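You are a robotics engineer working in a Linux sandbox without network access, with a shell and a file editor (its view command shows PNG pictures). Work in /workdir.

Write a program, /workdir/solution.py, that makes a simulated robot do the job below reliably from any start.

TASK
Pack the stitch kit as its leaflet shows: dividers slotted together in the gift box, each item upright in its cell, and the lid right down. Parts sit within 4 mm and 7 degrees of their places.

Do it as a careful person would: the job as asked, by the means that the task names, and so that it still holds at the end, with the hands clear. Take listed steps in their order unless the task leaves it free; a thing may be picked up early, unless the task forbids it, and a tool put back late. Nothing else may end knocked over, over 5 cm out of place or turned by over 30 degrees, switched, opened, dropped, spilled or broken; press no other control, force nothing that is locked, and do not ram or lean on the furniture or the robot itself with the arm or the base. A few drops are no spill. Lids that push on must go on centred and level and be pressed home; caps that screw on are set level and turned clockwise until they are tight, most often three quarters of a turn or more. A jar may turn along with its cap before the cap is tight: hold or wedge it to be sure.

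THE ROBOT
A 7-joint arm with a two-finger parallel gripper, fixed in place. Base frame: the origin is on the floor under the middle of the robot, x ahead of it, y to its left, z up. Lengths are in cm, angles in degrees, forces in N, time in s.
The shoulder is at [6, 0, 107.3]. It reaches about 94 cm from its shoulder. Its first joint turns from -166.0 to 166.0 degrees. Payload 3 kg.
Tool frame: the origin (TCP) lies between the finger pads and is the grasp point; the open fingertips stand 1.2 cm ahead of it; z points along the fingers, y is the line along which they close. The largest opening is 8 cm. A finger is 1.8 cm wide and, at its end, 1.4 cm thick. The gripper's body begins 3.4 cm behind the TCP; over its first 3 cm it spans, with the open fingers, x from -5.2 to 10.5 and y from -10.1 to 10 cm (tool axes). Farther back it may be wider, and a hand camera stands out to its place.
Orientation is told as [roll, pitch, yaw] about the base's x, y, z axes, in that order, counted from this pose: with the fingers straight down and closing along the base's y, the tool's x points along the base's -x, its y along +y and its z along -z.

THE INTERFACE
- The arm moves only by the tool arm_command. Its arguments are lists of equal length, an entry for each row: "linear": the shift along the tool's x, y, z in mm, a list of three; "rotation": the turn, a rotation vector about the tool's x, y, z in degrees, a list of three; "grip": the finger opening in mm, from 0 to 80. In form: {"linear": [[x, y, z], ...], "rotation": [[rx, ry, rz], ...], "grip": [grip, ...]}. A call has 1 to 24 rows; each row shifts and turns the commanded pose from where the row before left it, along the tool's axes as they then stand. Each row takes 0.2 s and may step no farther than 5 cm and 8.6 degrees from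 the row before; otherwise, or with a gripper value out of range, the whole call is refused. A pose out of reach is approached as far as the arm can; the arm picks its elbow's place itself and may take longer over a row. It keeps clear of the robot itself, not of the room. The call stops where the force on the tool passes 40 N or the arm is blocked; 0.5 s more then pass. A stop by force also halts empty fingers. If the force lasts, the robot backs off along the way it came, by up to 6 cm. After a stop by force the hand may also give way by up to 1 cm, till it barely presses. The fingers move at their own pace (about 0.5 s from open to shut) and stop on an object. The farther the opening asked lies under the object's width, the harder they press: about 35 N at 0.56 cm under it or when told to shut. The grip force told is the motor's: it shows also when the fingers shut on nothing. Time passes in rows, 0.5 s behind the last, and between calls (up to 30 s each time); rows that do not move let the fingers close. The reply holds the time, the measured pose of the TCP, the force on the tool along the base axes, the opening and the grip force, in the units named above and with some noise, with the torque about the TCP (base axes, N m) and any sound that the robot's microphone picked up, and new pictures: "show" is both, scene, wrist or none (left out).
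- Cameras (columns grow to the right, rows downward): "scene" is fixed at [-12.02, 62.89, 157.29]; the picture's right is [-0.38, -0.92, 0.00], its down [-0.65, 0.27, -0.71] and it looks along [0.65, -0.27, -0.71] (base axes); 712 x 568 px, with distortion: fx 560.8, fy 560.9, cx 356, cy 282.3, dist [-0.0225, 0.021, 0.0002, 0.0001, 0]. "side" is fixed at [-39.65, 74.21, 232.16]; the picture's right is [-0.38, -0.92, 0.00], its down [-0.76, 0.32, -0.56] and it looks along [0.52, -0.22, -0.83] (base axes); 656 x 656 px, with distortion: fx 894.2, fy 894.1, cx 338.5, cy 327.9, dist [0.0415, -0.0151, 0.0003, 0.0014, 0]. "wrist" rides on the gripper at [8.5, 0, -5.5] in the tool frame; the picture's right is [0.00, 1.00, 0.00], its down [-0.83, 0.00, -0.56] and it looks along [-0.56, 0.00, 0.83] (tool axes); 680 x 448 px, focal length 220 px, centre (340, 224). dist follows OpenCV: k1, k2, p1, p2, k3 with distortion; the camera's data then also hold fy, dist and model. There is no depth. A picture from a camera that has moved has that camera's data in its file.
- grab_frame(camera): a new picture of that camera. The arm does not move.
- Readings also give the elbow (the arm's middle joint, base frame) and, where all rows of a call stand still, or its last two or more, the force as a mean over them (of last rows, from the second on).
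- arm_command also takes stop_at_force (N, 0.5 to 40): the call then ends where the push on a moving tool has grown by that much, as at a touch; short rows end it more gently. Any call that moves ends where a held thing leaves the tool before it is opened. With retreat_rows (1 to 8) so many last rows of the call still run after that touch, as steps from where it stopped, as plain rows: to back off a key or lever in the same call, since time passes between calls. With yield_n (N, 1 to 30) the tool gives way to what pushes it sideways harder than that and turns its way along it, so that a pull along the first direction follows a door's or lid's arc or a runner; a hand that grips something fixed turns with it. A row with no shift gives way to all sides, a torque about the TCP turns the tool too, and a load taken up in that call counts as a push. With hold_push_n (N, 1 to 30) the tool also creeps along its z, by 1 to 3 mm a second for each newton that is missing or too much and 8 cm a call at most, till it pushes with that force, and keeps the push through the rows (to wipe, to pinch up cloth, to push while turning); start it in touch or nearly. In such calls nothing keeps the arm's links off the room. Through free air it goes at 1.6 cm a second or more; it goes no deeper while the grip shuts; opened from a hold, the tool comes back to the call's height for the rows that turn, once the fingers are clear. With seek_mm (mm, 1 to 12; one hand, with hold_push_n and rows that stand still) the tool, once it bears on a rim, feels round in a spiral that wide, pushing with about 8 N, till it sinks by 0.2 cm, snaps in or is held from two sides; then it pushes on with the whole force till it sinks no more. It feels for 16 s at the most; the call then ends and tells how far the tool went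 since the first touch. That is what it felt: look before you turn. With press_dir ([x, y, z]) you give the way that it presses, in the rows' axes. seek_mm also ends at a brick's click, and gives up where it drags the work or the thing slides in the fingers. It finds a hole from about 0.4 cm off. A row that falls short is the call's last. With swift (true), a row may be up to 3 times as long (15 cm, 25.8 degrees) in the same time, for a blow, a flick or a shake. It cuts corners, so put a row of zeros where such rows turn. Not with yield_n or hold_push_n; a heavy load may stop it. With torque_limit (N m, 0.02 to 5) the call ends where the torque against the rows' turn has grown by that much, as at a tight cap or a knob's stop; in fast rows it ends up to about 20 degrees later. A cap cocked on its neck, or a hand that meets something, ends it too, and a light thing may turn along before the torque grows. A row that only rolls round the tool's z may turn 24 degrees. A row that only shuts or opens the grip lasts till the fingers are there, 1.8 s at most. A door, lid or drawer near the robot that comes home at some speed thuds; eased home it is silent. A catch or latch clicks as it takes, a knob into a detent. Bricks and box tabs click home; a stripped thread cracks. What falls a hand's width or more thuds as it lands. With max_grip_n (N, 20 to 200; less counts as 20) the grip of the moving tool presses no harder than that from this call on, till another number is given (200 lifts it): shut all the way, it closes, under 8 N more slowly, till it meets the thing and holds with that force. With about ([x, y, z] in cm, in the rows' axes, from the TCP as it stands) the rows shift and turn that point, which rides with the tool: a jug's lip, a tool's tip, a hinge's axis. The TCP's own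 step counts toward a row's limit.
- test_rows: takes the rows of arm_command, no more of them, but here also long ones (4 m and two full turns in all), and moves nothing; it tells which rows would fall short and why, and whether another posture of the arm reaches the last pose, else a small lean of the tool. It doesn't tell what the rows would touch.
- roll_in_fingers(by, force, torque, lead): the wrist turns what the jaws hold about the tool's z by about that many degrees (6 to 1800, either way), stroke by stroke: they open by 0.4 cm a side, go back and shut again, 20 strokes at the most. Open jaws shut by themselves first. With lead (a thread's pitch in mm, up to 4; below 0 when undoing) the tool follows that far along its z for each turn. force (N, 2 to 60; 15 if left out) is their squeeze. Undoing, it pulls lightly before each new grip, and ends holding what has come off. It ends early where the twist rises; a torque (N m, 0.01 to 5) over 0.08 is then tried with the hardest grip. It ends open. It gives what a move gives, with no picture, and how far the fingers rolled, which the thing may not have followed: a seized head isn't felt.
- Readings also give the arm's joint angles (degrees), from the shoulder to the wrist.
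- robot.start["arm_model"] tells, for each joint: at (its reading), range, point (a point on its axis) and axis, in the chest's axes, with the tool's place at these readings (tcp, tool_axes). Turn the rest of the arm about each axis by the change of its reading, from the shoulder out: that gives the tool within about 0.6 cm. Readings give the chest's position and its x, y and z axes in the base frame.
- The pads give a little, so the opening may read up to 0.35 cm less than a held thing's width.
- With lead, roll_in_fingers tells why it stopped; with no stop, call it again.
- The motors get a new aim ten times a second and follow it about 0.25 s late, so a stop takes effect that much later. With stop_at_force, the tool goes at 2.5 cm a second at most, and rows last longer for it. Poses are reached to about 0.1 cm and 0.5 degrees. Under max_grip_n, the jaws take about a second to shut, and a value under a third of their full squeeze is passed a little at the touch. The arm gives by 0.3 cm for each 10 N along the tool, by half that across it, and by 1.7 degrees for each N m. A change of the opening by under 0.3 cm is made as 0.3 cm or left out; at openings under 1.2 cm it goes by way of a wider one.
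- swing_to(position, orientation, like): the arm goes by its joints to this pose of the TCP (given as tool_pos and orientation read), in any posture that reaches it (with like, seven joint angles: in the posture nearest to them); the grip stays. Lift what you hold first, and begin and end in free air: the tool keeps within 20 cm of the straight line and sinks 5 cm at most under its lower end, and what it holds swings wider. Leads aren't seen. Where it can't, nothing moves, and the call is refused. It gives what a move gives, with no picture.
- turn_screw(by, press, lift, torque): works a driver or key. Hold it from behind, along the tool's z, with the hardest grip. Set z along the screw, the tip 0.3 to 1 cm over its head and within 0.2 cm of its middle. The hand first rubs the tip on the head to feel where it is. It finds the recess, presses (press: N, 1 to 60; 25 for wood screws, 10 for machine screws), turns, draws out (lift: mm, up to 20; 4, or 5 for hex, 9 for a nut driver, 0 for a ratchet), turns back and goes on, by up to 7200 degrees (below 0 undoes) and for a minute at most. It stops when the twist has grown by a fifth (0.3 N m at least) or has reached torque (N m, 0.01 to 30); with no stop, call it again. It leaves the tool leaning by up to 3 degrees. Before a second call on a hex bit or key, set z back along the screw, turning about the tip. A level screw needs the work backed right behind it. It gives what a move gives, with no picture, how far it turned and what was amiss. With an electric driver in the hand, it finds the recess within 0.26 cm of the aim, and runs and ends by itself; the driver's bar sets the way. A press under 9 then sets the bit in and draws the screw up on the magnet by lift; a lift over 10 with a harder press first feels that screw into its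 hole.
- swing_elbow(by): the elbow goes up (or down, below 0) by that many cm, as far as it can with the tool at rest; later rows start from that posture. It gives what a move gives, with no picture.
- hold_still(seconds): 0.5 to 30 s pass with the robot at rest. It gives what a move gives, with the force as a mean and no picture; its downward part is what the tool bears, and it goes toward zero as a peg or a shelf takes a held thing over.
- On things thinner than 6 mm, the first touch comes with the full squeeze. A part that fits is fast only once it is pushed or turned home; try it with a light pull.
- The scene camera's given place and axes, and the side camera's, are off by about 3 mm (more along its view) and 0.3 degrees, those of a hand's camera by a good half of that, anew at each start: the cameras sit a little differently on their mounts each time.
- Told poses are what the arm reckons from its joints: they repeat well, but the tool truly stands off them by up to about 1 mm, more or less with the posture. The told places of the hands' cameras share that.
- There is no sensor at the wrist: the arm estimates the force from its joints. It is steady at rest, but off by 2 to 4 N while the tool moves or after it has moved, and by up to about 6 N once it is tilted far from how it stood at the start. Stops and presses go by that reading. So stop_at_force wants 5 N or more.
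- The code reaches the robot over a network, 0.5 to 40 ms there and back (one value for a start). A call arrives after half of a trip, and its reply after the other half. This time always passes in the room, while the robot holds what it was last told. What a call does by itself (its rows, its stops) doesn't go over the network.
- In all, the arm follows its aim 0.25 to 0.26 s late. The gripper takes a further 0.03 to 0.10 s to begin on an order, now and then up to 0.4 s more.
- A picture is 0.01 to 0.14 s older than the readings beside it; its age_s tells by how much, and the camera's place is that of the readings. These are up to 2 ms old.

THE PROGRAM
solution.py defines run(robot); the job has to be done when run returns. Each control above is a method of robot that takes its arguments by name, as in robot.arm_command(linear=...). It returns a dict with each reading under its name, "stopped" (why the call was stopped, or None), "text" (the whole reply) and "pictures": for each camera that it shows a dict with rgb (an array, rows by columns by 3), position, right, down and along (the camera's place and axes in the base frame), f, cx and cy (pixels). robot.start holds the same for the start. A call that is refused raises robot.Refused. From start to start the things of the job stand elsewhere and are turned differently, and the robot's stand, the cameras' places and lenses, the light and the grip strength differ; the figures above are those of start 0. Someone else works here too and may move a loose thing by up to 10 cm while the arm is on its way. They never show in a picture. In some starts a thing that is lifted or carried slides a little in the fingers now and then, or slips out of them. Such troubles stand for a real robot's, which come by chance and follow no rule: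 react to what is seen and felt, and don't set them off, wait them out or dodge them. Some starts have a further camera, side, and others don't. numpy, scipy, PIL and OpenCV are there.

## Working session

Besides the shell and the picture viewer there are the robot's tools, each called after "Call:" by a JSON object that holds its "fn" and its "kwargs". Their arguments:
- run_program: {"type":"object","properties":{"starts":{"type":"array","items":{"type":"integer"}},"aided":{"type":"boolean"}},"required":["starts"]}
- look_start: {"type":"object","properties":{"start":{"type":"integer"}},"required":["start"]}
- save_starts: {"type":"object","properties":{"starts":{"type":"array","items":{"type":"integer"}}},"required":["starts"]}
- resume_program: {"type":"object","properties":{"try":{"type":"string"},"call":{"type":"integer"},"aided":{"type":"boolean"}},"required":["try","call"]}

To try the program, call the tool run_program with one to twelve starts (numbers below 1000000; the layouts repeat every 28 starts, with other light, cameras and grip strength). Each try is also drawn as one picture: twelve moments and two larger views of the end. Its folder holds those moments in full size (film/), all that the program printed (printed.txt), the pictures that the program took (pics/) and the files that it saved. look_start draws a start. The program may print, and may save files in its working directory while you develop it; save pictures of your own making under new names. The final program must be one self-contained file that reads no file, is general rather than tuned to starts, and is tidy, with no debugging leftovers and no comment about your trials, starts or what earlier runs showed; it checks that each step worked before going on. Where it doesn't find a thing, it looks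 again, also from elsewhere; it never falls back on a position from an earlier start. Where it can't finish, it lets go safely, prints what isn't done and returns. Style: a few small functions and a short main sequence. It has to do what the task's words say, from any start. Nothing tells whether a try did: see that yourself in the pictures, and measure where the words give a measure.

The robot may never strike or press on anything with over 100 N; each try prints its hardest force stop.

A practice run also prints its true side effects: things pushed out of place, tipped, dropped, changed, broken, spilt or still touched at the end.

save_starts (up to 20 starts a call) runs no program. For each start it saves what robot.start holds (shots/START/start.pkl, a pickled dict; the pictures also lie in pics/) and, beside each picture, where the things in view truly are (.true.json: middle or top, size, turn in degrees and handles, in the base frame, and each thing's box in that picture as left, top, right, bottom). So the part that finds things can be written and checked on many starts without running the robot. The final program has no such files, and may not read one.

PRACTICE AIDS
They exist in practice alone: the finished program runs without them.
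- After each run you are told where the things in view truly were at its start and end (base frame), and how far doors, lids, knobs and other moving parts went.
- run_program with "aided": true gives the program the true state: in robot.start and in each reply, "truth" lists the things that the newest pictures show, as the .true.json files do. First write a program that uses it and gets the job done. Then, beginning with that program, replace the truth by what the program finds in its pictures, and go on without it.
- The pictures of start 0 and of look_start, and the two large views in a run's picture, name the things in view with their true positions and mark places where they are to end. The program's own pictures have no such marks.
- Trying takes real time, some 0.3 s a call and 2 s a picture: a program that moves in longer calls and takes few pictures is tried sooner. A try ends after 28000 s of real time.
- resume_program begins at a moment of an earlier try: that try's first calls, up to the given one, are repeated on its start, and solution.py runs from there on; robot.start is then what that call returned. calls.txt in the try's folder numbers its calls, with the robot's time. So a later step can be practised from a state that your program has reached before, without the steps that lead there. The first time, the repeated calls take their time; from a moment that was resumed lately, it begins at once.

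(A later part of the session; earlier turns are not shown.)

```bash
cd /workdir && cat src/10_geom.py src/20_parts.py src/30_view.py
```

```text
"""Pack the stitch kit: dividers into the gift box, each item into its cell, then the lid.

Lengths are in cm and angles in degrees. A pose is a 4 x 4 matrix in the base frame.
Things are found by their colours and measured by fitting their edges in the wrist camera.
"""
import copy
import itertools
from typing import NamedTuple

import cv2
import numpy as np
from numpy.linalg import inv, norm
from scipy.spatial.transform import Rotation

X, Y, Z = np.eye(3)


# ---------------------------------------------------------------- geometry

def shift(x=0.0, y=0.0, z=0.0):
    pose = np.eye(4)
    pose[:3, 3] = x, y, z
    return pose


def turn(axis, angle=1.0):
    """A turn about the origin by the rotation vector axis * angle."""
    pose = np.eye(4)
    pose[:3, :3] = Rotation.from_rotvec(np.multiply(axis, angle), degrees=True).as_matrix()
    return pose


def spot(pose):
    return pose[..., :3, 3]


def apply(pose, points):
    return points @ np.swapaxes(pose[..., :3, :3], -1, -2) + pose[..., None, :3, 3]


def local(pose, point):
    """A point of the base frame in the frame of the pose."""
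    return (point - spot(pose)) @ pose[:3, :3]


def unit(vector):
    return vector / (norm(vector, axis=-1, keepdims=True) + 1e-12)


def heading(vector):
    return np.degrees(np.arctan2(vector[1], vector[0]))


def angle_between(a, b):
    return np.degrees(np.arccos(np.clip(unit(a) @ unit(b), -1, 1)))


def swing(a, b):
    """The shortest turn that takes direction a to direction b."""
    axis = np.cross(a, b)
    return turn(unit(axis) if norm(axis) > 1e-9 else X, angle_between(a, b))


def rotation_vector(pose):
    return Rotation.from_matrix(pose[:3, :3]).as_rotvec(degrees=True)


def corners(x, y, z):
    return np.array(list(itertools.product(x, y, z)), float)


def span(low, high, spacing):
    return np.linspace(low, high, int(np.ceil((high - low) / spacing)) + 1)


def tilt_of(pose):
    return angle_between(pose[:3, 2], Z)


def levelling(pose):
    """The roll about its own x axis that brings a pose's y axis level and its z axis up."""
    return turn(X, heading((pose[2, 2], -pose[2, 1])))


def placed(points, turns):
    """Each of the turns at each of the points."""
    poses = np.tile(turns, (len(points), 1, 1, 1))
    poses[..., :3, 3] += points[:, None]
    return poses.reshape(-1, 4, 4)


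def solid_distance(points, half):
    """Signed distance to a block with three half sizes, or to a cylinder with radius and half height."""
    if len(half) == 2:
        points = np.stack([norm(points[..., :2], axis=-1), points[..., 2]], axis=-1)
    beyond = np.abs(points) - half
    return norm(np.maximum(beyond, 0), axis=-1) + np.minimum(beyond.max(-1), 0)


def yaws(step, stop=180):
    return np.array([turn(Z, yaw) for yaw in range(0, stop, step)])


# ---------------------------------------------------------------- the parts and their shapes

GREENER, REDDER, BRIGHTER, ANY = np.array([(-1, 1, 0), (1, 0, -1), (0.25, 0.25, 0.25), (0, 0, 0)])
SIDES = [(k, side * (X, Y)[k], (Y, X)[k]) for k in (0, 1) for side in (-1, 1)]


def line(start, end, tint=ANY, outward=Z, spacing=0.4):
    """Samples of an edge: rows of point, direction, the tint that ends there, and the side towards which it ends."""
    start, end = np.array(start, float), np.array(end, float)
    count = max(3, int(norm(end - start) / spacing))
    points = start + np.outer((np.arange(count) + 0.5) / count, end - start)
    return np.stack(np.broadcast_arrays(points, unit(end - start), tint, outward), axis=1)


def side_of(half, k, out, along, height=0):
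    """The ends of one of the SIDES of a rectangle."""
    middle, run = half[k] * out + height * Z, half[1 - k] * along
    return middle - run, middle + run


def patch(points, normal=Z):
    """Samples of a surface: rows of point and normal. One without a normal shows from all sides."""
    return np.stack(np.broadcast_arrays(points, normal), axis=1)


def border(half, height, spacing, facing=0):
    """Surface samples round a rectangle that face up (0), outward (1) or inward (-1)."""
    return np.concatenate([patch(line(*side_of(half, k, out, along, height), spacing=spacing)[:, 0],
                                 facing * out if facing else Z) for k, out, along in SIDES])


class Part:
    """A thing at a pose.

    skin: pairs of colour and surface samples; solids: pairs of offset and half sizes;
    alike and similar: the turns that leave it looking the same, and almost so; lying: its tilt when it has fallen over.
    """
    name, pose, colour, skin, solids, alike, similar, lying = "", None, "", [], [], yaws(180, 360), [], 90

    def distance(self, points):
        return np.min([solid_distance(local(self.pose @ offset, points), half) for offset, half in self.solids], axis=0)

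    def overlaps(self, poses, other):
        """For each of some poses, whether the part would be where another of its kind is."""
        return norm(spot(poses - other.pose), axis=-1) < 1.2

    def hulls(self):
        """Points round each of the solids, in the part's own frame."""
        return [apply(offset, corners(*np.outer(half, (-1, 1)))) for offset, half in self.solids]


class Pads(Part):
    """The black finger pads in the tool frame; the wrist camera is calibrated on them."""

    def __init__(self, opening):
        self.half = opening / 2

    def edges(self, _eye):
        back, front, top, tip = -0.82, 0.89, -0.65, 0.83
        runs = [((back, 0.25, top), (back, 0.8, top)), ((front, 0.3, tip), (front, 0.75, tip)),
                ((-0.65, 0.79, top), (0.65, 0.79, top)), ((front, 0.915, -0.5), (front, 0.905, 0.7))]
        return np.concatenate([line(*((np.array(run) + self.half * Y) * (1, s, 1)), spacing=0.1)
                               for run in runs for s in (-1, 1)])


class Mat(Part):
    """The work mat, with the origin in the middle of its top, and the table under it."""
    name, half, thickness = "mat", np.array([40.0, 17.0]), 0.9
    skin = [("not wood", np.vstack([border(half - 0.3, 0, 3), border(half - 1.2, 0, 3)])),
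            ("wood", np.vstack([border(half + 1, -thickness, 3), border(half + 1.6, -thickness, 3)]))]
    solids = [(shift(z=-5), (*half, 5)), (shift(z=-5 - thickness), (200, 200, 5))]

    def edges(self, eye):
        return np.concatenate([line(*side_of(self.half, k, out, along, -self.thickness * (eye @ out > self.half[k])),
                                    GREENER, out, 0.7) for k, out, along in SIDES])

    def inset(self, points):
        """How far inside its edge the points lie."""
        return (self.half - np.abs(local(self.pose, points)[..., :2])).min(-1)

    def sides(self):
        """Left, right, front and back: a frame in the middle of the edge, with y inward, and half its length."""
        return [(self.pose @ shift(*self.half[k] * out) @ turn(Z, heading(out) + 90), self.half[1 - k]) for k, out, _ in SIDES]


class Leaflet(Part):
    """Origin in the middle of its foot; it leans back towards y."""
    name, lean = "leaflet", turn(X, -29)
    pictures = corners((-16, -14, -11, -4, -2, 2, 4, 8.5, 11, 16, 19), [0], (3.3, 6.6))
    margins = np.vstack([corners(span(-20, 20, 4), [0], [0.5]), corners((-20.5, -19, -7.5, 20.7), [0], (2, 5, 8))])
    skin = [("teal", patch(apply(lean, pictures), -lean[:3, 1])), ("white", patch(apply(lean, margins), -lean[:3, 1])),
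            ("wood", patch(corners(span(-20, 20, 4), [-0.8], [0])))]
    solids = [(lean @ shift(0, 4, 12), (22, 4.7, 19.5))]


class Box(Part):
    """Origin in the middle of the rim; x runs along it and y away from the wall with the sticker."""
    name, outer, inner, height, depth = "gift box", (10.9, 5.65), (10.6, 5.35), 4.6, 4.2
    skin = [("teal", np.vstack([border(outer, -0.7, 2, 1), border(outer, -3.5, 2, 1), border(inner, -0.7, 2, -1)])),
            ("not teal", np.vstack([patch(corners(span(-7, 7, 2), (-2, 0, 2), [-3])), border((12, 6.8), -0.5, 3)]))]
    solids = [(shift(-10.75, 0, -2.3), (0.15, 5.65, 2.3)), (shift(10.75, 0, -2.3), (0.15, 5.65, 2.3)),
              (shift(0, -5.5, -2.3), (10.9, 0.15, 2.3)), (shift(0, 5.5, -2.3), (10.9, 0.15, 2.3))]

    def edges(self, eye):
        edges = []
        for k, out, along in SIDES:
            inner, outer = (side_of(half, k, out, along) for half in (self.inner, self.outer))
            if eye @ out > self.outer[k] + 1:
                edges += [line(*inner, spacing=0.6), line(*outer, BRIGHTER, out - Z, 0.6)]
            elif eye @ out > self.inner[k] + 0.15:
                edges.append(line(*inner, GREENER, Z - out))
            else:
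                edges += [line(*outer, GREENER + 0.3 * BRIGHTER, Z + out, 0.6), line(*inner, BRIGHTER, -out - Z, 0.6)]
        return np.concatenate(edges)


class Lid(Part):
    """Origin in the middle of its top, under the knot of the bow."""
    name, outer, height, thickness, seat = "lid", (11.35, 6.1), 1.9, 2.16, shift(z=0.28)
    skin = [("teal", patch(corners((-10.5, -7, -2.5, 2.5, 7, 10.5), (-5.3, -2.8, 2.8, 5.3), [0]))),
            ("ribbon", patch(corners((-10.5, -9, -7.5, 7.5, 9, 10.5), [0], [0]))),
            ("ribbon", patch(corners([0], (-5.3, -4.5, -3.7, 3.7, 4.5, 5.3), [0])))]
    solids = [(shift(z=-0.95), (*outer, 0.95)), (shift(z=0.85), (4.5, 1.1, 0.85))]

    def edges(self, eye):
        edges = []
        for k, out, along in SIDES:
            if eye @ out < self.outer[k]:
                edges.append(line(*side_of(self.outer, k, out, along), GREENER, out + Z))
            end = self.outer[k] * out
            edges += [line(0.5 * end + 0.8 * side, end + 0.8 * side, GREENER, -side, 0.25) for side in (-along, along)]
        return np.concatenate(edges)


class Divider(Part):
    """Origin in its middle, x along it; slots are open at the top (mouth 1) or the bottom (-1)."""
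    thickness, similar = 0.3, [turn(X, 180)]

    def __init__(self, name, half_length, slots, mouth, seat):
        self.name, self.half_length, self.seat = name, half_length, shift(z=1.5 - Box.depth) @ seat
        notch = [(-0.35, 1.5), (-0.19, 1.2), (-0.19, 0), (0.19, 0), (0.19, 1.2), (0.35, 1.5)]
        slotted = [(-half_length, 1.3), (0.15 - half_length, 1.5), *((s + x, z) for s in slots for x, z in notch),
                   (half_length - 0.15, 1.5), (half_length, 1.3)]
        self.outline = np.insert(mouth * np.array([*slotted, (half_length, -1.5), (-half_length, -1.5)]), 1, 0, axis=1)
        self.solids = [(np.eye(4), (half_length, 0.15, 1.5))]
        self.skin = []
        for end in (-1, 1):
            along, beyond = end * span(0.5, half_length - 0.3, 0.8), end * (half_length + np.array([0.5, 0.8, 1.1]))
            faces = [patch(corners(along, [0.15 * side], (-0.5, 0.8)), side * Y) for side in (-1, 1)]
            self.skin += [("brown", np.vstack(faces)), ("not brown", patch(corners(beyond, [0], (0.5, 1.4)), 0 * Z))]

    def edges(self, eye):
        starts, ends = self.outline, np.roll(self.outline, -1, 0)
        normals = unit(np.cross(ends - starts, Y))
        facing = ((eye - starts) * normals).sum(1) > 0
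        edges = []
        for i, (start, end) in enumerate(zip(starts, ends)):
            tint = REDDER + min(normals[i, 2], 0) * BRIGHTER
            edges += [line(start + s * 0.15 * Y, end + s * 0.15 * Y, tint, normals[i] + s * Y)
                      for s in (-1, 1) if (s * eye[1] > 0.15) != facing[i]]
            if facing[i] != facing[i - 1]:
                edges.append(line(start - 0.1 * Y, start + 0.1 * Y, REDDER, normals[i] + normals[i - 1]))
        return np.concatenate(edges)


class Stand(Part):
    """The blocks between which a divider stands at first; it has the pose of that divider."""
    name = "stand"

    def __init__(self, divider):
        self.pose = divider.pose
        self.solids = [(shift(side * (divider.half_length - 1.65), 0, -1), (0.95, 1.15, 0.5)) for side in (-1, 1)]


class Item(Part):
    """A round item about its z axis: a profile of (radius, height) from top to bottom, and its bands' colours."""

    def __init__(self, name, profile, colours, cell, raised=0.0):
        self.name, self.profile, self.colours = name, np.array(profile, float), colours
        self.radius, self.half_height = self.profile.max(0)
        self.thickness, self.solids = 2 * self.radius, [(np.eye(4), (self.radius, self.half_height))]
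        self.seat = shift(4.3 * cell[0], 2.75 * cell[1], self.half_height + raised - Box.depth)
        self.normals = unit(np.diff(self.profile, axis=0)[:, ::-1] * (-1, 1))
        self.lying = 90 + np.degrees(np.arcsin(self.normals[-2, 1])).clip(0)
        self.alike = np.array([turn(X, flip) for flip in ((0, 180) if colours[0] == colours[-1] == "black" else [0])])
        bands = {}
        for upper, lower, normal, colour in zip(self.profile, self.profile[1:], self.normals, colours):
            count = int(norm(lower - upper) / 0.9 + 0.6)
            for share in (np.arange(count) + 0.5) / max(count, 1):
                radius, height = upper + share * (lower - upper)
                points, radial = self.ring(radius, height, int(4 + 6 * radius))
                bands.setdefault(colour, []).append(patch(points, normal[0] * radial + normal[1] * Z))
        self.skin = [(colour, np.concatenate(rings)) for colour, rings in bands.items()]
        self.colour = min(bands, key=lambda colour: colour in ("pale", "cream"))
        if self.colour == "steel":    # it mirrors its surroundings, so it shows by its rim alone
            rim, middle = (patch(self.ring(radius, self.half_height, 16)[0]) for radius in (self.radius, 0.8))
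            self.skin += [("edge", rim), ("not edge", middle), ("not yellow", middle)]

    @staticmethod
    def ring(radius, height, count):
        angles = np.arange(count) * 2 * np.pi / count
        radial = np.transpose([np.cos(angles), np.sin(angles), 0 * angles])
        return radius * radial + height * Z, radial

    def overlaps(self, poses, other):
        return other.distance(spot(poses)) < min(self.radius, self.half_height) - 0.45

    def hulls(self):
        return [np.concatenate([self.ring(radius, height, 12)[0] for radius, height in self.profile[1:-1]])]

    def resting(self, tilt):
        """The pose in which it touches the ground at the origin's height when tilted about y."""
        lean = turn(Y, tilt)
        return shift(z=-apply(lean, self.hulls()[0])[:, 2].min()) @ lean

    def edges(self, eye):
        edges = []
        for i in range(1, len(self.colours)):
            points, radial = self.ring(*self.profile[i], int(8 + 20 * self.profile[i, 0]))
            above, below = (((eye - points) * (r * radial + z * Z)).sum(1) > 0 for r, z in self.normals[i - 1:i + 1])
            shown = above | below if self.colours[i - 1] != self.colours[i] else above != below
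            edges.append(np.stack([points, np.cross(Z, radial), 0 * points, radial], axis=1)[shown])
        for upper, lower, (r, z) in zip(self.profile, self.profile[1:], self.normals):
            cosine = (r * upper[0] + z * (upper[1] - eye[2])) / (r * norm(eye[:2]) + 1e-9)
            if abs(cosine) < 1 and upper[1] - lower[1] > 0.4:
                for side in (-1, 1):
                    angle = np.arctan2(eye[1], eye[0]) + side * np.arccos(cosine)
                    radial = np.array([np.cos(angle), np.sin(angle), 0])
                    edges.append(line(*(r * radial + z * Z for r, z in (upper, lower)), spacing=0.25))
        return np.concatenate(edges)


def spool(colour, cell):
    top, end = [(0, 1.9), (0.28, 1.9), (0.95, 1.9), (1.39, 1.9), (1.39, 1.62)], ["black", colour, "cream", "cream"]
    return Item(colour + " spool", top + [(r, -z) for r, z in top[::-1]], end + [colour] + end[::-1], cell)


def kit_dividers():
    return [Divider("long divider", 10.5, (-6.45, -2.15, 2.15, 6.45), 1, np.eye(4)),
            *(Divider("short divider", 5.25, [0], -1, shift(x) @ turn(Z, 90)) for x in (-2.15, 2.15, -6.45, 6.45))]


def kit_items():
    """The items in the leaflet's order. A cell is (column, row): the row by the sticker is -1, the other 1."""
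    tin = [(1.65, 0.83), (1.65, -0.85), (0, -0.85)]
    return [*(spool(colour, (2 - i, 1)) for i, colour in enumerate(("purple", "blue", "green", "yellow", "red"))),
            Item("pin tin", [(0, 0.85), *tin], ["steel"] * 3, (-1, -1)),
            Item("tape measure", [(0, 0.85), (0.71, 0.85), (1.72, 0.82), (1.72, -0.82), (0, -0.85)],
                 ["pale", "orange", "orange", "orange"], (1, -1)),
            Item("thimble", [(0, 1.1), (0.5, 1.1), (0.78, 0.6), (0.92, -1.1), (0, -1.1)], ["brass"] * 4, (0, -1)),
            Item("bead pot", [(0, 1.85), (1.5, 1.85), (1.5, 1.0), (1.45, -1.85), (0, -1.85)],
                 ["pale", "pale", "pink", "pink"], (-2, -1)),
            spool("black", (2, -1)),
            Item("white tin", [(0, 0.85), (1.17, 0.85), *tin], ["yellow", "pale", "pale", "pale"], (-1, -1), 1.7)]


# ---------------------------------------------------------------- pictures: colours and edges

# hue, its tolerance, least and most saturation, least and most brightness
COLOURS = {"red": (0, 5, 0.65, 1, 0.15, 1), "orange": (26, 12, 0.48, 1, 0.35, 1), "brown": (33, 9, 0.5, 1, 0.15, 1),
           "wood": (26, 12, 0.16, 0.45, 0.4, 1), "brass": (44, 14, 0.4, 1, 0.12, 1),
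           "yellow": (50, 12, 0.45, 1, 0.3, 1), "green": (116, 16, 0.27, 1, 0.12, 1),
           "teal": (168, 32, 0.14, 0.55, 0.12, 1), "blue": (223, 10, 0.45, 1, 0.12, 1),
           "purple": (278, 20, 0.33, 1, 0.12, 1), "pink": (330, 21, 0.3, 0.72, 0.25, 1),
           "black": (0, 180, 0, 1, 0, 0.25), "white": (0, 180, 0, 0.15, 0.75, 1), "cream": (0, 180, 0, 0.6, 0.2, 1),
           "pale": (0, 180, 0, 0.2, 0.35, 1), "steel": (0, 180, 0, 0.35, 0, 1), "ribbon": (324, 30, 0.2, 0.8, 0.25, 1),
           "lit brown": (51, 14, 0.29, 1, 0.75, 1)}


class View:
    """One picture with the place of its camera. free tells for each pixel how far the sight is unobstructed."""

    def __init__(self, picture, camera=None, gains=None):
        self.rgb = np.asarray(picture["rgb"], np.float32)
        self.camera = told_camera(picture) if camera is None else camera
        self.eye = spot(self.camera)
        self.focal = np.array([picture["f"], picture.get("fy", picture["f"])])
        self.centre = np.array([picture["cx"], picture["cy"]]) - 0.5
        self.radial = picture.get("dist", (0, 0))[:2]
        self.free = np.zeros(self.rgb.shape[:2], np.float32)
        self.free[2:-2, 2:-2] = 300
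        self.balance(grey_gains(self.palest()) if gains is None else gains)

    def project(self, points):
        ahead = local(self.camera, points)
        flat = ahead[..., :2] / np.maximum(ahead[..., 2:], 0.01)
        if any(self.radial):
            square = np.minimum((flat ** 2).sum(-1, keepdims=True), 1)
            flat = flat * (1 + square * (self.radial[0] + square * self.radial[1]))
        return flat * self.focal + self.centre

    def shows(self, points):
        """The pixels of some points, and whether the points are in plain sight."""
        pixels = self.project(points)
        return pixels, sample(self.free, pixels) > norm(points - self.eye, axis=-1) + 0.1

    def covered(self, points, margin):
        """The rows and columns of the pixels that a convex thing covers."""
        mask, points = np.zeros(self.free.shape, np.uint8), points[local(self.camera, points)[:, 2] > 0.1]
        if len(points):
            hull = cv2.convexHull(np.clip(self.project(points), -5000, 5000).round().astype(np.int32))
            cv2.polylines(cv2.fillConvexPoly(mask, hull, 1), [hull], True, 1, 2 * margin)
        return np.nonzero(mask)

    def without(self, parts, wholly=False):
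        """The same picture, with what lies on or behind some parts left out; wholly, also what lies before them."""
        view = copy.copy(self)
        view.free = self.free.copy()
        for part in parts:
            for (offset, half), hull in zip(part.solids, part.hulls()):
                rows, columns = self.covered(apply(part.pose, hull), 1)
                camera, half = inv(part.pose @ offset) @ self.camera, np.array([half[0], *half][-3:])
                rays = np.insert((np.column_stack([columns, rows]) - self.centre) / self.focal, 2, 1, axis=1)
                rays = unit(rays @ camera[:3, :3].T) + 1e-9
                entry = ((-half * np.sign(rays) - spot(camera)) / rays).max(1)
                farthest = norm(apply(part.pose, hull) - self.eye, axis=1).max()
                free = 0 if wholly else np.minimum(entry, farthest)
                view.free[rows, columns] = np.minimum(view.free[rows, columns], free)
        return view

    def balance(self, gains):
        balanced = np.minimum(cv2.GaussianBlur(self.rgb, (3, 3), 0.6) * np.float32(gains) / 255, 1)
        self.hsv, self.maps = cv2.split(cv2.cvtColor(balanced, cv2.COLOR_RGB2HSV)), {}
        self.glare = np.clip(10 * np.sort(balanced)[..., 1] - 9, 0, 1)

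    def palest(self):
        """The colours of the palest pixels that are not overexposed."""
        colours = self.rgb[self.rgb.max(2) < 250]
        return colours[colours.min(1) >= np.percentile(colours.min(1), 90)]

    def colours_at(self, points):
        pixels, seen = self.shows(points)
        return sample(self.rgb, pixels)[seen]

    def colour(self, name):
        """For each pixel, how well it has a colour, from 0 to 1; allows for colours paling in full light."""
        if name.startswith("not "):
            return 1 - self.colour(name[4:])
        if name == "edge" and name not in self.maps:
            slopes = [cv2.Sobel(self.hsv[2] ** 0.5, -1, *order) for order in ((1, 0), (0, 1))]
            self.maps[name] = cv2.GaussianBlur(np.clip(6 * np.hypot(*slopes) - 0.4, 0, 1), (3, 3), 0)
        if name not in self.maps:
            (hue, saturation, value), (middle, tolerance, *limits) = self.hsv, COLOURS[name]
            unpaled = saturation * (1 + 1.5 * self.glare) + (name == "brown") * 0.5 * np.maximum(value - 0.7, 0)
            misses = [(np.abs((hue - middle + 180) % 360 - 180) - tolerance) / 80,
                      limits[0] - unpaled, saturation - limits[1], limits[2] - value, value - limits[3]]
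            self.maps[name] = np.clip(1 - 10 * np.max(misses, axis=0), self.colour("lit brown") if name == "brown" else 0, 1)
        return self.maps[name]


def grey_gains(colours):
    """The gains for red, green and blue that make most of these colours grey."""
    typical = np.median(colours, axis=0)
    return np.clip(typical.max() / typical, 1, 1.5)


def told_camera(picture):
    camera = shift(*picture["position"])
    axes = np.transpose([picture["right"], picture["down"], picture["along"]])
    camera[:3, :3] = Rotation.from_matrix(axes).as_matrix()
    return camera


def sample(image, pixels):
    """Bilinear values of an image at pixel places; zero outside it."""
    flat = np.clip(pixels, -9, 9999).reshape(-1, 1, 2).astype(np.float32)
    parts = [cv2.remap(image, flat[i:i + 30000], None, cv2.INTER_LINEAR) for i in range(0, len(flat), 30000)]
    return np.concatenate(parts or [[]]).reshape(pixels.shape[:-1] + image.shape[2:])


def coloured(views, colour, points):
    """Those of the points at or beside which a colour shows in most of the pictures that see them, the surest first."""
    votes = 0
    for view in views:
        pixels, seen = view.shows(points)
        votes = votes + seen * (sample(cv2.dilate(view.colour(colour), np.ones((7, 7))), pixels) - 0.45)
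    return points[np.argsort(-votes)[:(votes > 0).sum()]]


def likeness(views, part, poses):
    """How well the pictures' colours bear out each of the poses, from 0 to 1."""
    if len(poses) > 2000:
        return np.concatenate([likeness(views, part, some) for some in np.array_split(poses, 2)])
    shares = []
    for colour, skin in part.skin:
        points, normals = apply(poses, skin[:, 0]), skin[:, 1] @ np.swapaxes(poses[:, :3, :3], 1, 2)
        weight, match = 0.2, 0.14
        for view in views:
            pixels, seen = view.shows(points)
            facing = np.maximum((unit(view.eye - points) * normals).sum(-1) - 0.1, 0) + (norm(skin[:, 1], axis=1) == 0)
            doubt = 0.15 * facing.sum(1) / len(views)
            weight = weight + (facing * seen).sum(1) + doubt
            match = match + (facing * seen * sample(view.colour(colour), pixels)).sum(1) + 0.25 * doubt
        shares.append(match / weight)
    return np.prod([np.ones(len(poses)), *shares], axis=0) ** (1 / max(len(shares), 1))


def climb(views, part, poses, slack):
    """For each of the poses, that of the best likeness nearby; slack is as for fit."""
    random = np.random.default_rng(0)
    for scale in (1, 0.7, 0.5, 0.3, 0.2):
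        steps = np.vstack([np.zeros(6), random.normal(size=(40, 6)) * slack * scale])
        moves = np.tile(np.eye(4), (len(steps), 1, 1))
        moves[:, :3, 3], moves[:, :3, :3] = steps[:, :3], Rotation.from_rotvec(steps[:, 3:], degrees=True).as_matrix()
        scores = likeness(views, part, (poses[:, None] @ moves).reshape(-1, 4, 4)).reshape(len(poses), len(moves))
        poses = poses @ moves[scores.argmax(1)]
    return poses


def likeliest(views, part, poses, count):
    """The few poses that have the best likeness and are not all alike."""
    scores, chosen = likeness(views, part, poses), []
    while len(chosen) < count and scores.max(initial=0) > 0.3:
        chosen.append(scores.argmax())
        difference = np.abs(poses - poses[chosen[-1]])
        scores[(spot(difference).max(1) < 1) & (difference[:, :3, 2].max(1) < 0.6)] = 0
    return poses[chosen]


def match_edges(view, pose, edges, radius):
    """For each edge sample: the offset to the picture's edge, its weight, and whether it is in view.

    The last result holds the offset's derivatives by a shift and a turn in the part's own axes.
    """
    def at(points):
        return view.project(apply(pose, points))

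    points, directions, tints, outward = edges.swapaxes(0, 1)
    pixels, seen = view.shows(apply(pose, points))
    along = unit(at(points + 0.01 * directions) - pixels)
    across = along[:, ::-1] * [-1, 1]
    steps = np.arange(-radius - 1, radius + 1.01, 0.25)
    ray = pixels[:, None] + steps[:, None] * across[:, None]
    profile = sum(sample(view.rgb, ray + k * along[:, None]) for k in (-1, 0, 1)) / 3
    rise, steps = profile[:, 8:] - profile[:, :-8], steps[4:-4]
    side, tinted = np.sign(((at(points + 0.01 * outward) - pixels) * across).sum(1))[:, None], tints.any(1)
    strength = np.where(tinted[:, None], np.maximum(-side * (rise * tints[:, None]).sum(2), 0), norm(rise, axis=2))
    inner = strength[:, 1:-1]
    peaks = np.where((inner >= strength[:, :-2]) & (inner >= strength[:, 2:]), inner, 0)
    best = np.argmax(np.sqrt(peaks) * np.exp(-0.5 * (steps[1:-1] / radius) ** 2), axis=1)
    peak = peaks[np.arange(len(best)), best]
    crest = np.maximum(strength - 0.7 * peak[:, None], 0) * (np.abs(steps - steps[best + 1, None]) < 1.6)
    offset = crest @ steps / (crest.sum(1) + 1e-9)
    slope = np.transpose([((at(points + 0.001 * axis) - pixels) * across).sum(1) / 0.001 for axis in np.eye(3)])
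    weight = np.minimum(peak / np.where(tinted, 16, 28), 1) ** 2 * seen
    return offset, weight, seen, np.hstack([slope, np.radians(np.cross(points, slope))])


def fit(views, part, pose, slack, radii=(6, 4, 3, 2, 2)):
    """Refine a pose till the part's edges lie on the pictures'.

    slack tells how far it may plausibly shift and turn along its own axes.
    Returns a score, which is the share of the edges that were found times the likeness, and the pose.
    """
    stiffness, moved = 1 / (np.square(slack) + 1e-6), np.zeros(6)
    edges = [part.edges(local(pose, view.eye)) for view in views]
    for radius in radii:
        found = [match_edges(view, pose, some, radius) for view, some in zip(views, edges)]
        offset, weight, seen, slope = (np.concatenate(column) for column in zip(*found))
        step = np.zeros(6)
        for scale in (1.0, 0.5, 0.3, 0.3):
            trust = slope.T * weight / (1 + ((offset - slope @ step) / (scale * radius)) ** 2)
            step = np.linalg.solve(trust @ slope + np.diag(stiffness), trust @ offset - stiffness * moved)
        moved += step
        pose = pose @ shift(*step[:3]) @ turn(step[3:])
    agreement = weight * np.exp(-0.5 * (offset - slope @ step) ** 2)
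    share = agreement.sum() / max(seen.sum(), 0.5 * len(seen) / len(views))
    return share * likeness(views, part, pose[None])[0], pose


def best(results, edge=1.0):
    """The best of some pairs of score and pose; the others must beat the first by a factor."""
    first, *others = results
    other = max(others, key=lambda result: result[0], default=first)
    return other if other[0] > edge * first[0] else first


def refit(views, part, pose, slack):
    """The fit from the pose, or a clearly better one from beside it."""
    nudges = [shift(*way * axis) for axis, free in zip(np.eye(3), slack) if free > 0.3 for way in (-0.8, -0.3, 0.3, 0.8)]
    nudges += [turn(Z, yaw) for yaw in (-5, 5) if slack[5] > 2]
    score, pose = best((fit(views, part, pose @ nudge, slack) for nudge in [np.eye(4), *nudges]), 1.06)
    return best([(score, pose), *(fit(views, part, pose @ flip, slack) for flip in part.similar if slack[4] > 2)])


def search(views, part, poses, slack, others=()):
    """The best score and pose that can be reached from some rough poses, without taking the place of some others."""
    def vacant(poses):
        return ~np.any([np.zeros(poses.shape[:-2]), *(part.overlaps(poses, other) for other in others)], axis=0)

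    poses = climb(views, part, likeliest(views, part, poses[vacant(poses)], 12), slack)
    fits = [fit(views, part, pose, slack) for pose in likeliest(views, part, poses[vacant(poses)], 4)]
    score, pose = best([(0.0, None), *(result for result in fits if vacant(result[1]))])
    return refit(views, part, pose, slack) if score > 0.15 else (score, pose)
```

```bash
cd /workdir && cat src/40_bench.py src/50_arm.py
```

```text
# ---------------------------------------------------------------- where the things are

SHOULDER = np.array([6.0, 0.0, 107.3])
FOUND, SURE = 0.27, 0.5    # the scores from which a thing counts as seen, and as surely seen
# how far a pose may be off, along and about a part's own axes
ON_GROUND = np.array([0.5, 0.5, 0.02, 0, 0, 2.5])
UPRIGHT = np.array([0.4, 0.4, 0.02, 0, 0, 0])
LYING = np.array([0.05, 0.4, 0.4, 12, 0, 0])
FLAT = np.array([0.4, 0.03, 0.4, 0, 4, 0])
ASKEW = np.array([0.4, 0.4, 0.4, 8, 8, 4])


class Unfinished(Exception):
    """A step of the job cannot be done."""


class Bench:
    """The things on the table, as last seen."""

    def __init__(self):
        self.box, self.lid, self.mat, self.leaflet = Box(), Lid(), Mat(), Leaflet()
        self.dividers, self.items = kit_dividers(), kit_items()
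        self.parts = [self.lid, *self.dividers, *self.items]
        self.stands, self.packed = [], []

    def things(self, *but):
        things = [self.mat, self.leaflet, self.box, *self.stands, *self.parts]
        return [thing for thing in things if thing.pose is not None and thing not in but]

    def clearance(self, points, *but):
        """The distance of each point from the nearest thing."""
        return np.min([thing.distance(points) for thing in self.things(*but)], axis=0)

    def seat(self, part):
        return self.box.pose @ part.seat

    def update(self, part, pose):
        """Take a part to be at a pose, or at one that is alike and nearer to how it was.

        A spool first seen lying has toppled off the mat, top first. What is packed goes along with the box.
        """
        before = part.pose
        if before is None:
            before = min((side for side, _ in self.mat.sides()), key=lambda side: local(side, spot(pose))[1]) @ turn(X, 90)
        poses, axis = pose @ part.alike, 2 if isinstance(part, Item) else 0
        part.pose = poses[np.argmax(poses[:, :3, axis] @ before[:3, axis] + 2 * poses[:, 2, 2])]
        if isinstance(part, Item):
            yaw = heading(part.pose[:3, 2] + 1e-4 * self.box.pose[:3, 1])
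            part.pose = shift(*spot(pose)) @ turn(Z, yaw) @ turn(Y, tilt_of(part.pose))
        for inside in self.packed if part is self.box else ():
            inside.pose = part.pose @ inv(before) @ inside.pose

    def in_box(self, points, margin=0):
        return (np.abs(local(self.box.pose, points)[..., :2]) - margin < Box.outer).all(-1)

    def ground(self, points):
        """The points, brought down to the table, the mat or the floor of the box."""
        height = self.mat.pose[2, 3] - Mat.thickness * (self.mat.inset(points) < 0)
        return np.column_stack([points[:, :2], np.where(self.in_box(points), self.box.pose[2, 3] - Box.depth, height)])

    def grid(self, spacing, margin=0):
        """Points on the ground over the mat and a margin round it."""
        return self.ground(apply(self.mat.pose, corners(*(span(-h - margin, h + margin, spacing) for h in self.mat.half), [0])))

    def spot_box(self, views, around, reach, heights):
        """Search round a point for the box, before the height of the table is known."""
        across = span(-reach, reach, 2.5)
        points = around + corners(across, across, heights)
        points = points[(norm(points - SHOULDER, axis=1) < 95) & (points[:, 0] > -20)]
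        score, pose = search(views, self.box, placed(points, yaws(15)), (1, 1, 1, 0, 0, 5))
        if score > FOUND:
            self.box.pose = pose if pose[:3, 1] @ (spot(pose) - SHOULDER) > 0 else pose @ turn(Z, 180)
        return score > FOUND

    def spot_furniture(self, views):
        """Find the mat under the box, and the leaflet behind it."""
        slants = np.array([turn(Z, yaw) for yaw in range(-30, 31, 5)])
        poses = self.box.pose @ placed(corners(span(-12, 12, 1.5), span(-12, 12, 1.5), [-Box.height]), slants[2:-2])
        score, self.mat.pose = search(views, self.mat, poses, (0.6, 0.6, 0, 0, 0, 1.2))
        note("mat", score)
        if score < 0.15:
            raise Unfinished("the mat cannot be seen")
        poses = self.mat.pose @ placed(corners(span(-30, 30, 1.5), span(17, 38, 1), [-Mat.thickness]), slants)
        poses = poses[[likeness(views, self.leaflet, poses).argmax()]]
        self.leaflet.pose = climb(views, self.leaflet, poses, (1, 0.7, 0, 0, 0, 3))[0]

    def rough_poses(self, views, part):
        """The ways in which a part may rest, the commonest first: poses at which its colour shows, and their slack."""
        square, level = turn(Z, heading(self.mat.pose[:3, 0])), self.mat.pose[2, 3]

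        def showing(colour, points, height, turns):
            return placed(coloured(views, colour, points + height * Z)[:40000 // len(turns)], square @ turns)

        if part is self.box:
            points = self.grid(1.5, -2) * (1, 1, 0) + (level + Box.height) * Z
            yield placed(points[norm(points - spot(part.pose), axis=1) < 16], square @ yaws(12)), 1.6 * ON_GROUND
        elif part is self.lid:
            for height, tilt in ((0, 0), (4, 0), (2.5, 25), (2, 10)):
                turns = yaws(10, 360 if tilt else 180) @ turn(X, tilt)
                yield (showing("ribbon", self.grid(1, 4) * (1, 1, 0), level + Lid.height + height, turns),
                       ASKEW if height else ON_GROUND)
        elif isinstance(part, Divider):
            yield showing("brown", self.grid(0.5), 1.5, yaws(15)), ON_GROUND
            yield showing("brown", self.grid(1, 6), 0.15, yaws(15) @ turn(X, 90)), FLAT
            turns = np.vstack([yaws(15) @ turn(Y, pitch) @ turn(X, roll) for pitch in (-22, 0, 22) for roll in (-45, 0, 45, 90)])
            yield showing("brown", np.vstack([self.grid(1.2, 4) + height * Z for height in range(6)]), 0.5, turns), ASKEW
        else:
            band = dict(part.skin)[part.colour][:, 0, 2].mean()
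            yield showing(part.colour, self.grid(0.5, 9), part.half_height + band, shift(z=-band)[None]), UPRIGHT
            lying = turn(Y, part.lying)
            yield showing(part.colour, self.grid(0.7, 9), part.resting(part.lying)[2, 3], yaws(30, 360) @ lying), LYING
            leaning = turn(Z, -90) @ part.resting(28)[None]
            yield np.vstack([side @ placed(corners(span(-half, half, 0.5), (-0.4, -0.9), [-Mat.thickness]), leaning)
                             for side, half in self.mat.sides()]), ASKEW
            in_box = self.grid(0.8)[self.in_box(self.grid(0.8))]
            for height, tilt in ((2.8, 30), (4.4, 10), (4.4, 90)):
                yield showing(part.colour, in_box, height, yaws(45, 360) @ turn(Y, tilt)), ASKEW

    def find(self, views, part):
        """Search for a part in all the ways in which it may rest; returns the score and the pose."""
        found, others = (0.0, None), [other for other in self.things(part) if type(other) is type(part)]
        views = self.apart(views, part)
        if isinstance(part, Divider):
            views = [view.without(others, wholly=True) for view in views]
        for poses, slack in self.rough_poses(views, part):
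            odds = 0.85 if slack is ASKEW else 1
            if found[0] > 0.7 * odds:
                break
            score, pose = search(views, part, poses, slack, others)
            found = best([found, (odds * score, pose)])
        return found

    def slack(self, part):
        """In which ways a part's pose can be off, as it rests."""
        sunk = apply(part.pose, part.hulls()[0])[:, 2].min() - self.ground(spot(part.pose)[None])[0, 2]
        if part is self.box or abs(sunk) < 0.25 and tilt_of(part.pose) < 0.5:
            return UPRIGHT if isinstance(part, Item) else ON_GROUND
        if abs(sunk) < 0.25 and abs(tilt_of(part.pose) - part.lying) < 0.5:
            return LYING if isinstance(part, Item) else FLAT
        return ASKEW

    def apart(self, views, part):
        """The pictures without the other things; the walls of the box stay as the background of a divider in it."""
        walled = isinstance(part, Divider) and part.pose is not None and self.in_box(spot(part.pose))
        others = self.things(part, self.mat, self.box if walled else None)
        if part is self.box:
            others = [other for other in others if other is self.lid]
        return [view.without(others) for view in views]

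    def confirm(self, views, part):
        """The score and the pose of a part near where it was."""
        return refit(self.apart(views, part), part, part.pose, self.slack(part))

    def follow(self, views, part):
        """Measure a part again, where it was or wherever it has gone; returns whether it was seen."""
        score, pose = self.confirm(views, part)
        note("follow", part.name, score, pv(inv(part.pose) @ pose))
        if score < SURE or part is self.box or tilt_of(pose) > 0.5:
            score, pose = best([(score, pose), self.find(views, part)], 1.15)
            note("   then", score, pv(inv(part.pose) @ pose))
        seen = score > (FOUND if norm(spot(pose - part.pose)) < 3 else 1.4 * FOUND)
        if seen:
            self.update(part, pose)
        return seen

    def survey(self, views, parts):
        """Search for those of some parts that are not where they were; one that is not seen has no pose."""
        for part in parts:
            if part.pose is not None:
                score, pose = self.confirm(views, part)
                part.pose = pose if score > SURE else None
        for least in (SURE, FOUND):
            for part in sorted(parts, key=lambda part: part.colour == "steel"):
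                score, pose = self.find(views, part) if part.pose is None else (0, None)
                if score > least:
                    note("found", part.name, score, local(self.box.pose, spot(pose)), tilt_of(pose))
                    self.update(part, pose)


# ---------------------------------------------------------------- the arm

DOWN = turn(Y, 180)
CAMERA_MOUNT = shift(8.5, 0, -5.5) @ turn(Y, -34.22) @ turn(Z, 90)
TIP = 1.2    # the fingertips stand this far ahead of the TCP
FINGER_HULLS = [corners((-0.9, 0.9), (0, 1.4), (-0.55, 1.0)),
                np.vstack([corners((-0.9, 0.9), (0.8, 1.4), [-0.55]), corners((-1.05, 1.05), (1.0, 2.65), [-2.3])]),
                corners((-1.05, 1.05), (0, 2.65), (-3.5, -2.3))]
PALM_HULL = corners((-2, 2), (-10.2, 10.2), (-5, -3.4))
FINGER = np.vstack([corners(span(-0.9, 0.9, 0.3), span(0, 1.4, 0.28), [TIP]),
                    *(corners(span(-x, x, 0.6), (y - 1.4, y), [z]) for x, y, z in (
                        (0.9, 1.4, 0.6), (0.9, 1.4, 0), (0.9, 1.4, -0.55), (0.95, 1.7, -1), (1, 2, -1.4),
                        (1, 2.3, -1.85), (1.05, 2.65, -2.3), (1.05, 2.65, -3)))])
# the rest of the hand as balls: x, y, z and radius
BALLS = np.vstack([np.insert(points, 3, radius, axis=1) for points, radius in (
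    (corners((-1.2, 1.2), span(-9.4, 9.4, 1.2), [-4.4]), 1.1), (corners([0], span(-7.5, 7.5, 2.5), [-7.5]), 3.2),
    (corners((-4.6, -3), span(-3, 3, 1.5), [-4.7]), 0.8), (corners((6, 8, 9.8), (-1.6, 0, 1.6), [-4.8]), 0.8),
    (corners([10], (-1, 1), [-6.5]), 1.5), (corners([0], [0], span(-27, -11, 4)), 5.8))])
WRIST_RADIUS = 7


def hand_points(opening):
    """The hand as balls in the tool frame: their middles and radii."""
    finger = FINGER + opening / 2 * Y
    return np.vstack([finger, finger * (1, -1, 1), BALLS[:, :3]]), np.concatenate([np.zeros(2 * len(finger)), BALLS[:, 3]])


def hand_pose(point, yaw, lean=(0, 0, 0)):
    """The tool pointing down with the camera looking along yaw, then leant by a rotation vector."""
    return shift(*point) @ turn(lean) @ turn(Z, yaw) @ DOWN


def yaw_and_lean(pose):
    """The inverse of hand_pose, with the yaw in the range over which the wrist turns."""
    lean = swing(-Z, pose[:3, 2])
    middle = heading(spot(pose) - SHOULDER) + 45
    yaw = heading((inv(lean) @ pose @ DOWN)[:3, 0])
    return (yaw - middle + 180) % 360 - 180 + middle, rotation_vector(lean)


def wrist_of(poses):
    """Where the wrist joint is: behind the tool, and beside its axis towards the shoulder."""
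    axis = poses[..., :3, 2]
    behind = spot(poses) - 20.7 * axis
    inward = SHOULDER - behind
    return behind + 8.8 * unit(inward - (inward * axis).sum(-1, keepdims=True) * axis)


def in_reach(poses):
    """Whether the arm need not stretch fully, nor turn its last joint to the end."""
    axis, across = poses[..., :3, 2], poses[..., :3, 0]
    looking = across[..., 2:] * axis / (axis[..., 2:] - 1.001) - across
    twist = (heading(looking.T) - heading((wrist_of(poses) - SHOULDER).T) - 45 + 180) % 360 - 180
    return (norm(wrist_of(poses) - SHOULDER, axis=-1) < 70.7) & (np.abs(twist) < 138) & (axis[..., 2] < -0.4)


def path_between(start, goal, step):
    """Poses from start to goal, near enough to each other for one row each."""
    a, b = (np.hstack([spot(pose), *yaw_and_lean(pose)]) for pose in (start, goal))
    count = int(max(norm((b - a)[:3]) / step, (abs(b[3] - a[3]) + norm((b - a)[4:])) / 8.2)) + 1
    return [hand_pose(p[:3], p[3], p[4:]) for p in np.linspace(a, b, count + 1)[1:]]


def backed(hand, distance):
    """The hand drawn back upward, along its pads."""
    return shift(*distance * unit(Z - hand[2, 1] * hand[:3, 1])) @ hand


class Arm:
    """Moves the tool to poses in the base frame and takes calibrated wrist pictures."""

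    def __init__(self, robot):
        self.robot, self.grip, self.mount, self.gains = robot, 8.0, CAMERA_MOUNT, None
        self.read(robot.start)
        self.aim = self.pose
        self.bias = spot(self.pose - told_camera(robot.start["pictures"]["wrist"]) @ inv(CAMERA_MOUNT))

    def read(self, reply):
        self.reply, self.width = reply, reply["gripper_width"]
        self.pose = shift(*reply["tool_pos"])
        self.pose[:3, :3] = Rotation.from_euler("xyz", reply["orientation"], degrees=True).as_matrix() @ DOWN[:3, :3]

    def move(self, *goals, grip=None, step=4.5, rest=0, show="none", **options):
        """Go through the goals; returns whether the last was reached without a stop."""
        self.grip = self.grip if grip is None else float(np.clip(grip, 0, 8))
        poses = [self.aim]
        for goal in goals:
            poses += path_between(poses[-1], goal, step)
        rows = [inv(a) @ b for a, b in zip(poses, poses[1:])] + [np.eye(4)] * rest
        for first in range(0, len(rows), 24):
            chunk = rows[first:first + 24]
            self.read(self.robot.arm_command(
                linear=[(10 * spot(row)).tolist() for row in chunk],
                rotation=[rotation_vector(row).tolist() for row in chunk], grip=[10 * self.grip] * len(chunk),
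                show=show if first + 24 >= len(rows) else "none", **options))
            if self.reply["stopped"] or any(key.startswith("out of reach") for key in self.reply):
                self.aim = self.pose
                return False
        self.aim = poses[-1]
        return True

        self.move(grip=opening, rest=3)

    def trim(self, goal, step=1.0, **options):
        """Go to a goal nearby, making up for half of what the tool stands off its aim; the rest is passing friction."""
        off = inv(self.aim) @ self.pose
        self.aim = self.aim @ shift(*spot(off) / 2) @ turn(rotation_vector(off), 0.5)
        return self.move(goal, step=step, rest=2, **options)

    def touch(self, goal, force=8, heights=(0,)):
        """Go slowly to some heights over a goal in turn and stop at a touch; returns how far the tool is above it."""
        for height in heights:
            if not self.trim(shift(z=height) @ goal, 0.4, stop_at_force=force):
                break
        return self.pose[2, 3] - goal[2, 3]

    def look(self, *goals, grip=None):
        """Go through the goals, come to rest and take a wrist picture."""
        self.move(*goals, grip=grip, rest=2, show="wrist")
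        if "wrist" not in (self.reply.get("pictures") or {}):
            self.move(rest=1, show="wrist")
        picture = self.reply["pictures"]["wrist"]
        self.pose = shift(*self.bias) @ told_camera(picture) @ inv(CAMERA_MOUNT)
        view = View(picture, self.pose @ self.mount, self.gains)
        fingers = [(hull + self.width / 2 * Y) * (1, side, 1) for hull in FINGER_HULLS for side in (-1, 1)]
        for hull in [PALM_HULL, *fingers]:
            view.free[view.covered(apply(self.pose, hull), 4)] = 0
        return view

    def calibrate(self):
        """Find how the camera sits on the hand from where the open pads show; returns whether they showed well."""
        self.move(grip=8, rest=3, show="wrist")
        view = View(self.reply["pictures"]["wrist"], CAMERA_MOUNT)
        score, seen_at = fit([view], Pads(self.width), np.eye(4), (0.3, 0.3, 0.3, 0.1, 0.1, 0.15), (12, 9, 6, 4, 3, 2, 2))
        note("calibrated", score, pv(seen_at))
        self.mount = inv(seen_at) @ CAMERA_MOUNT
        return score > 0.85
```

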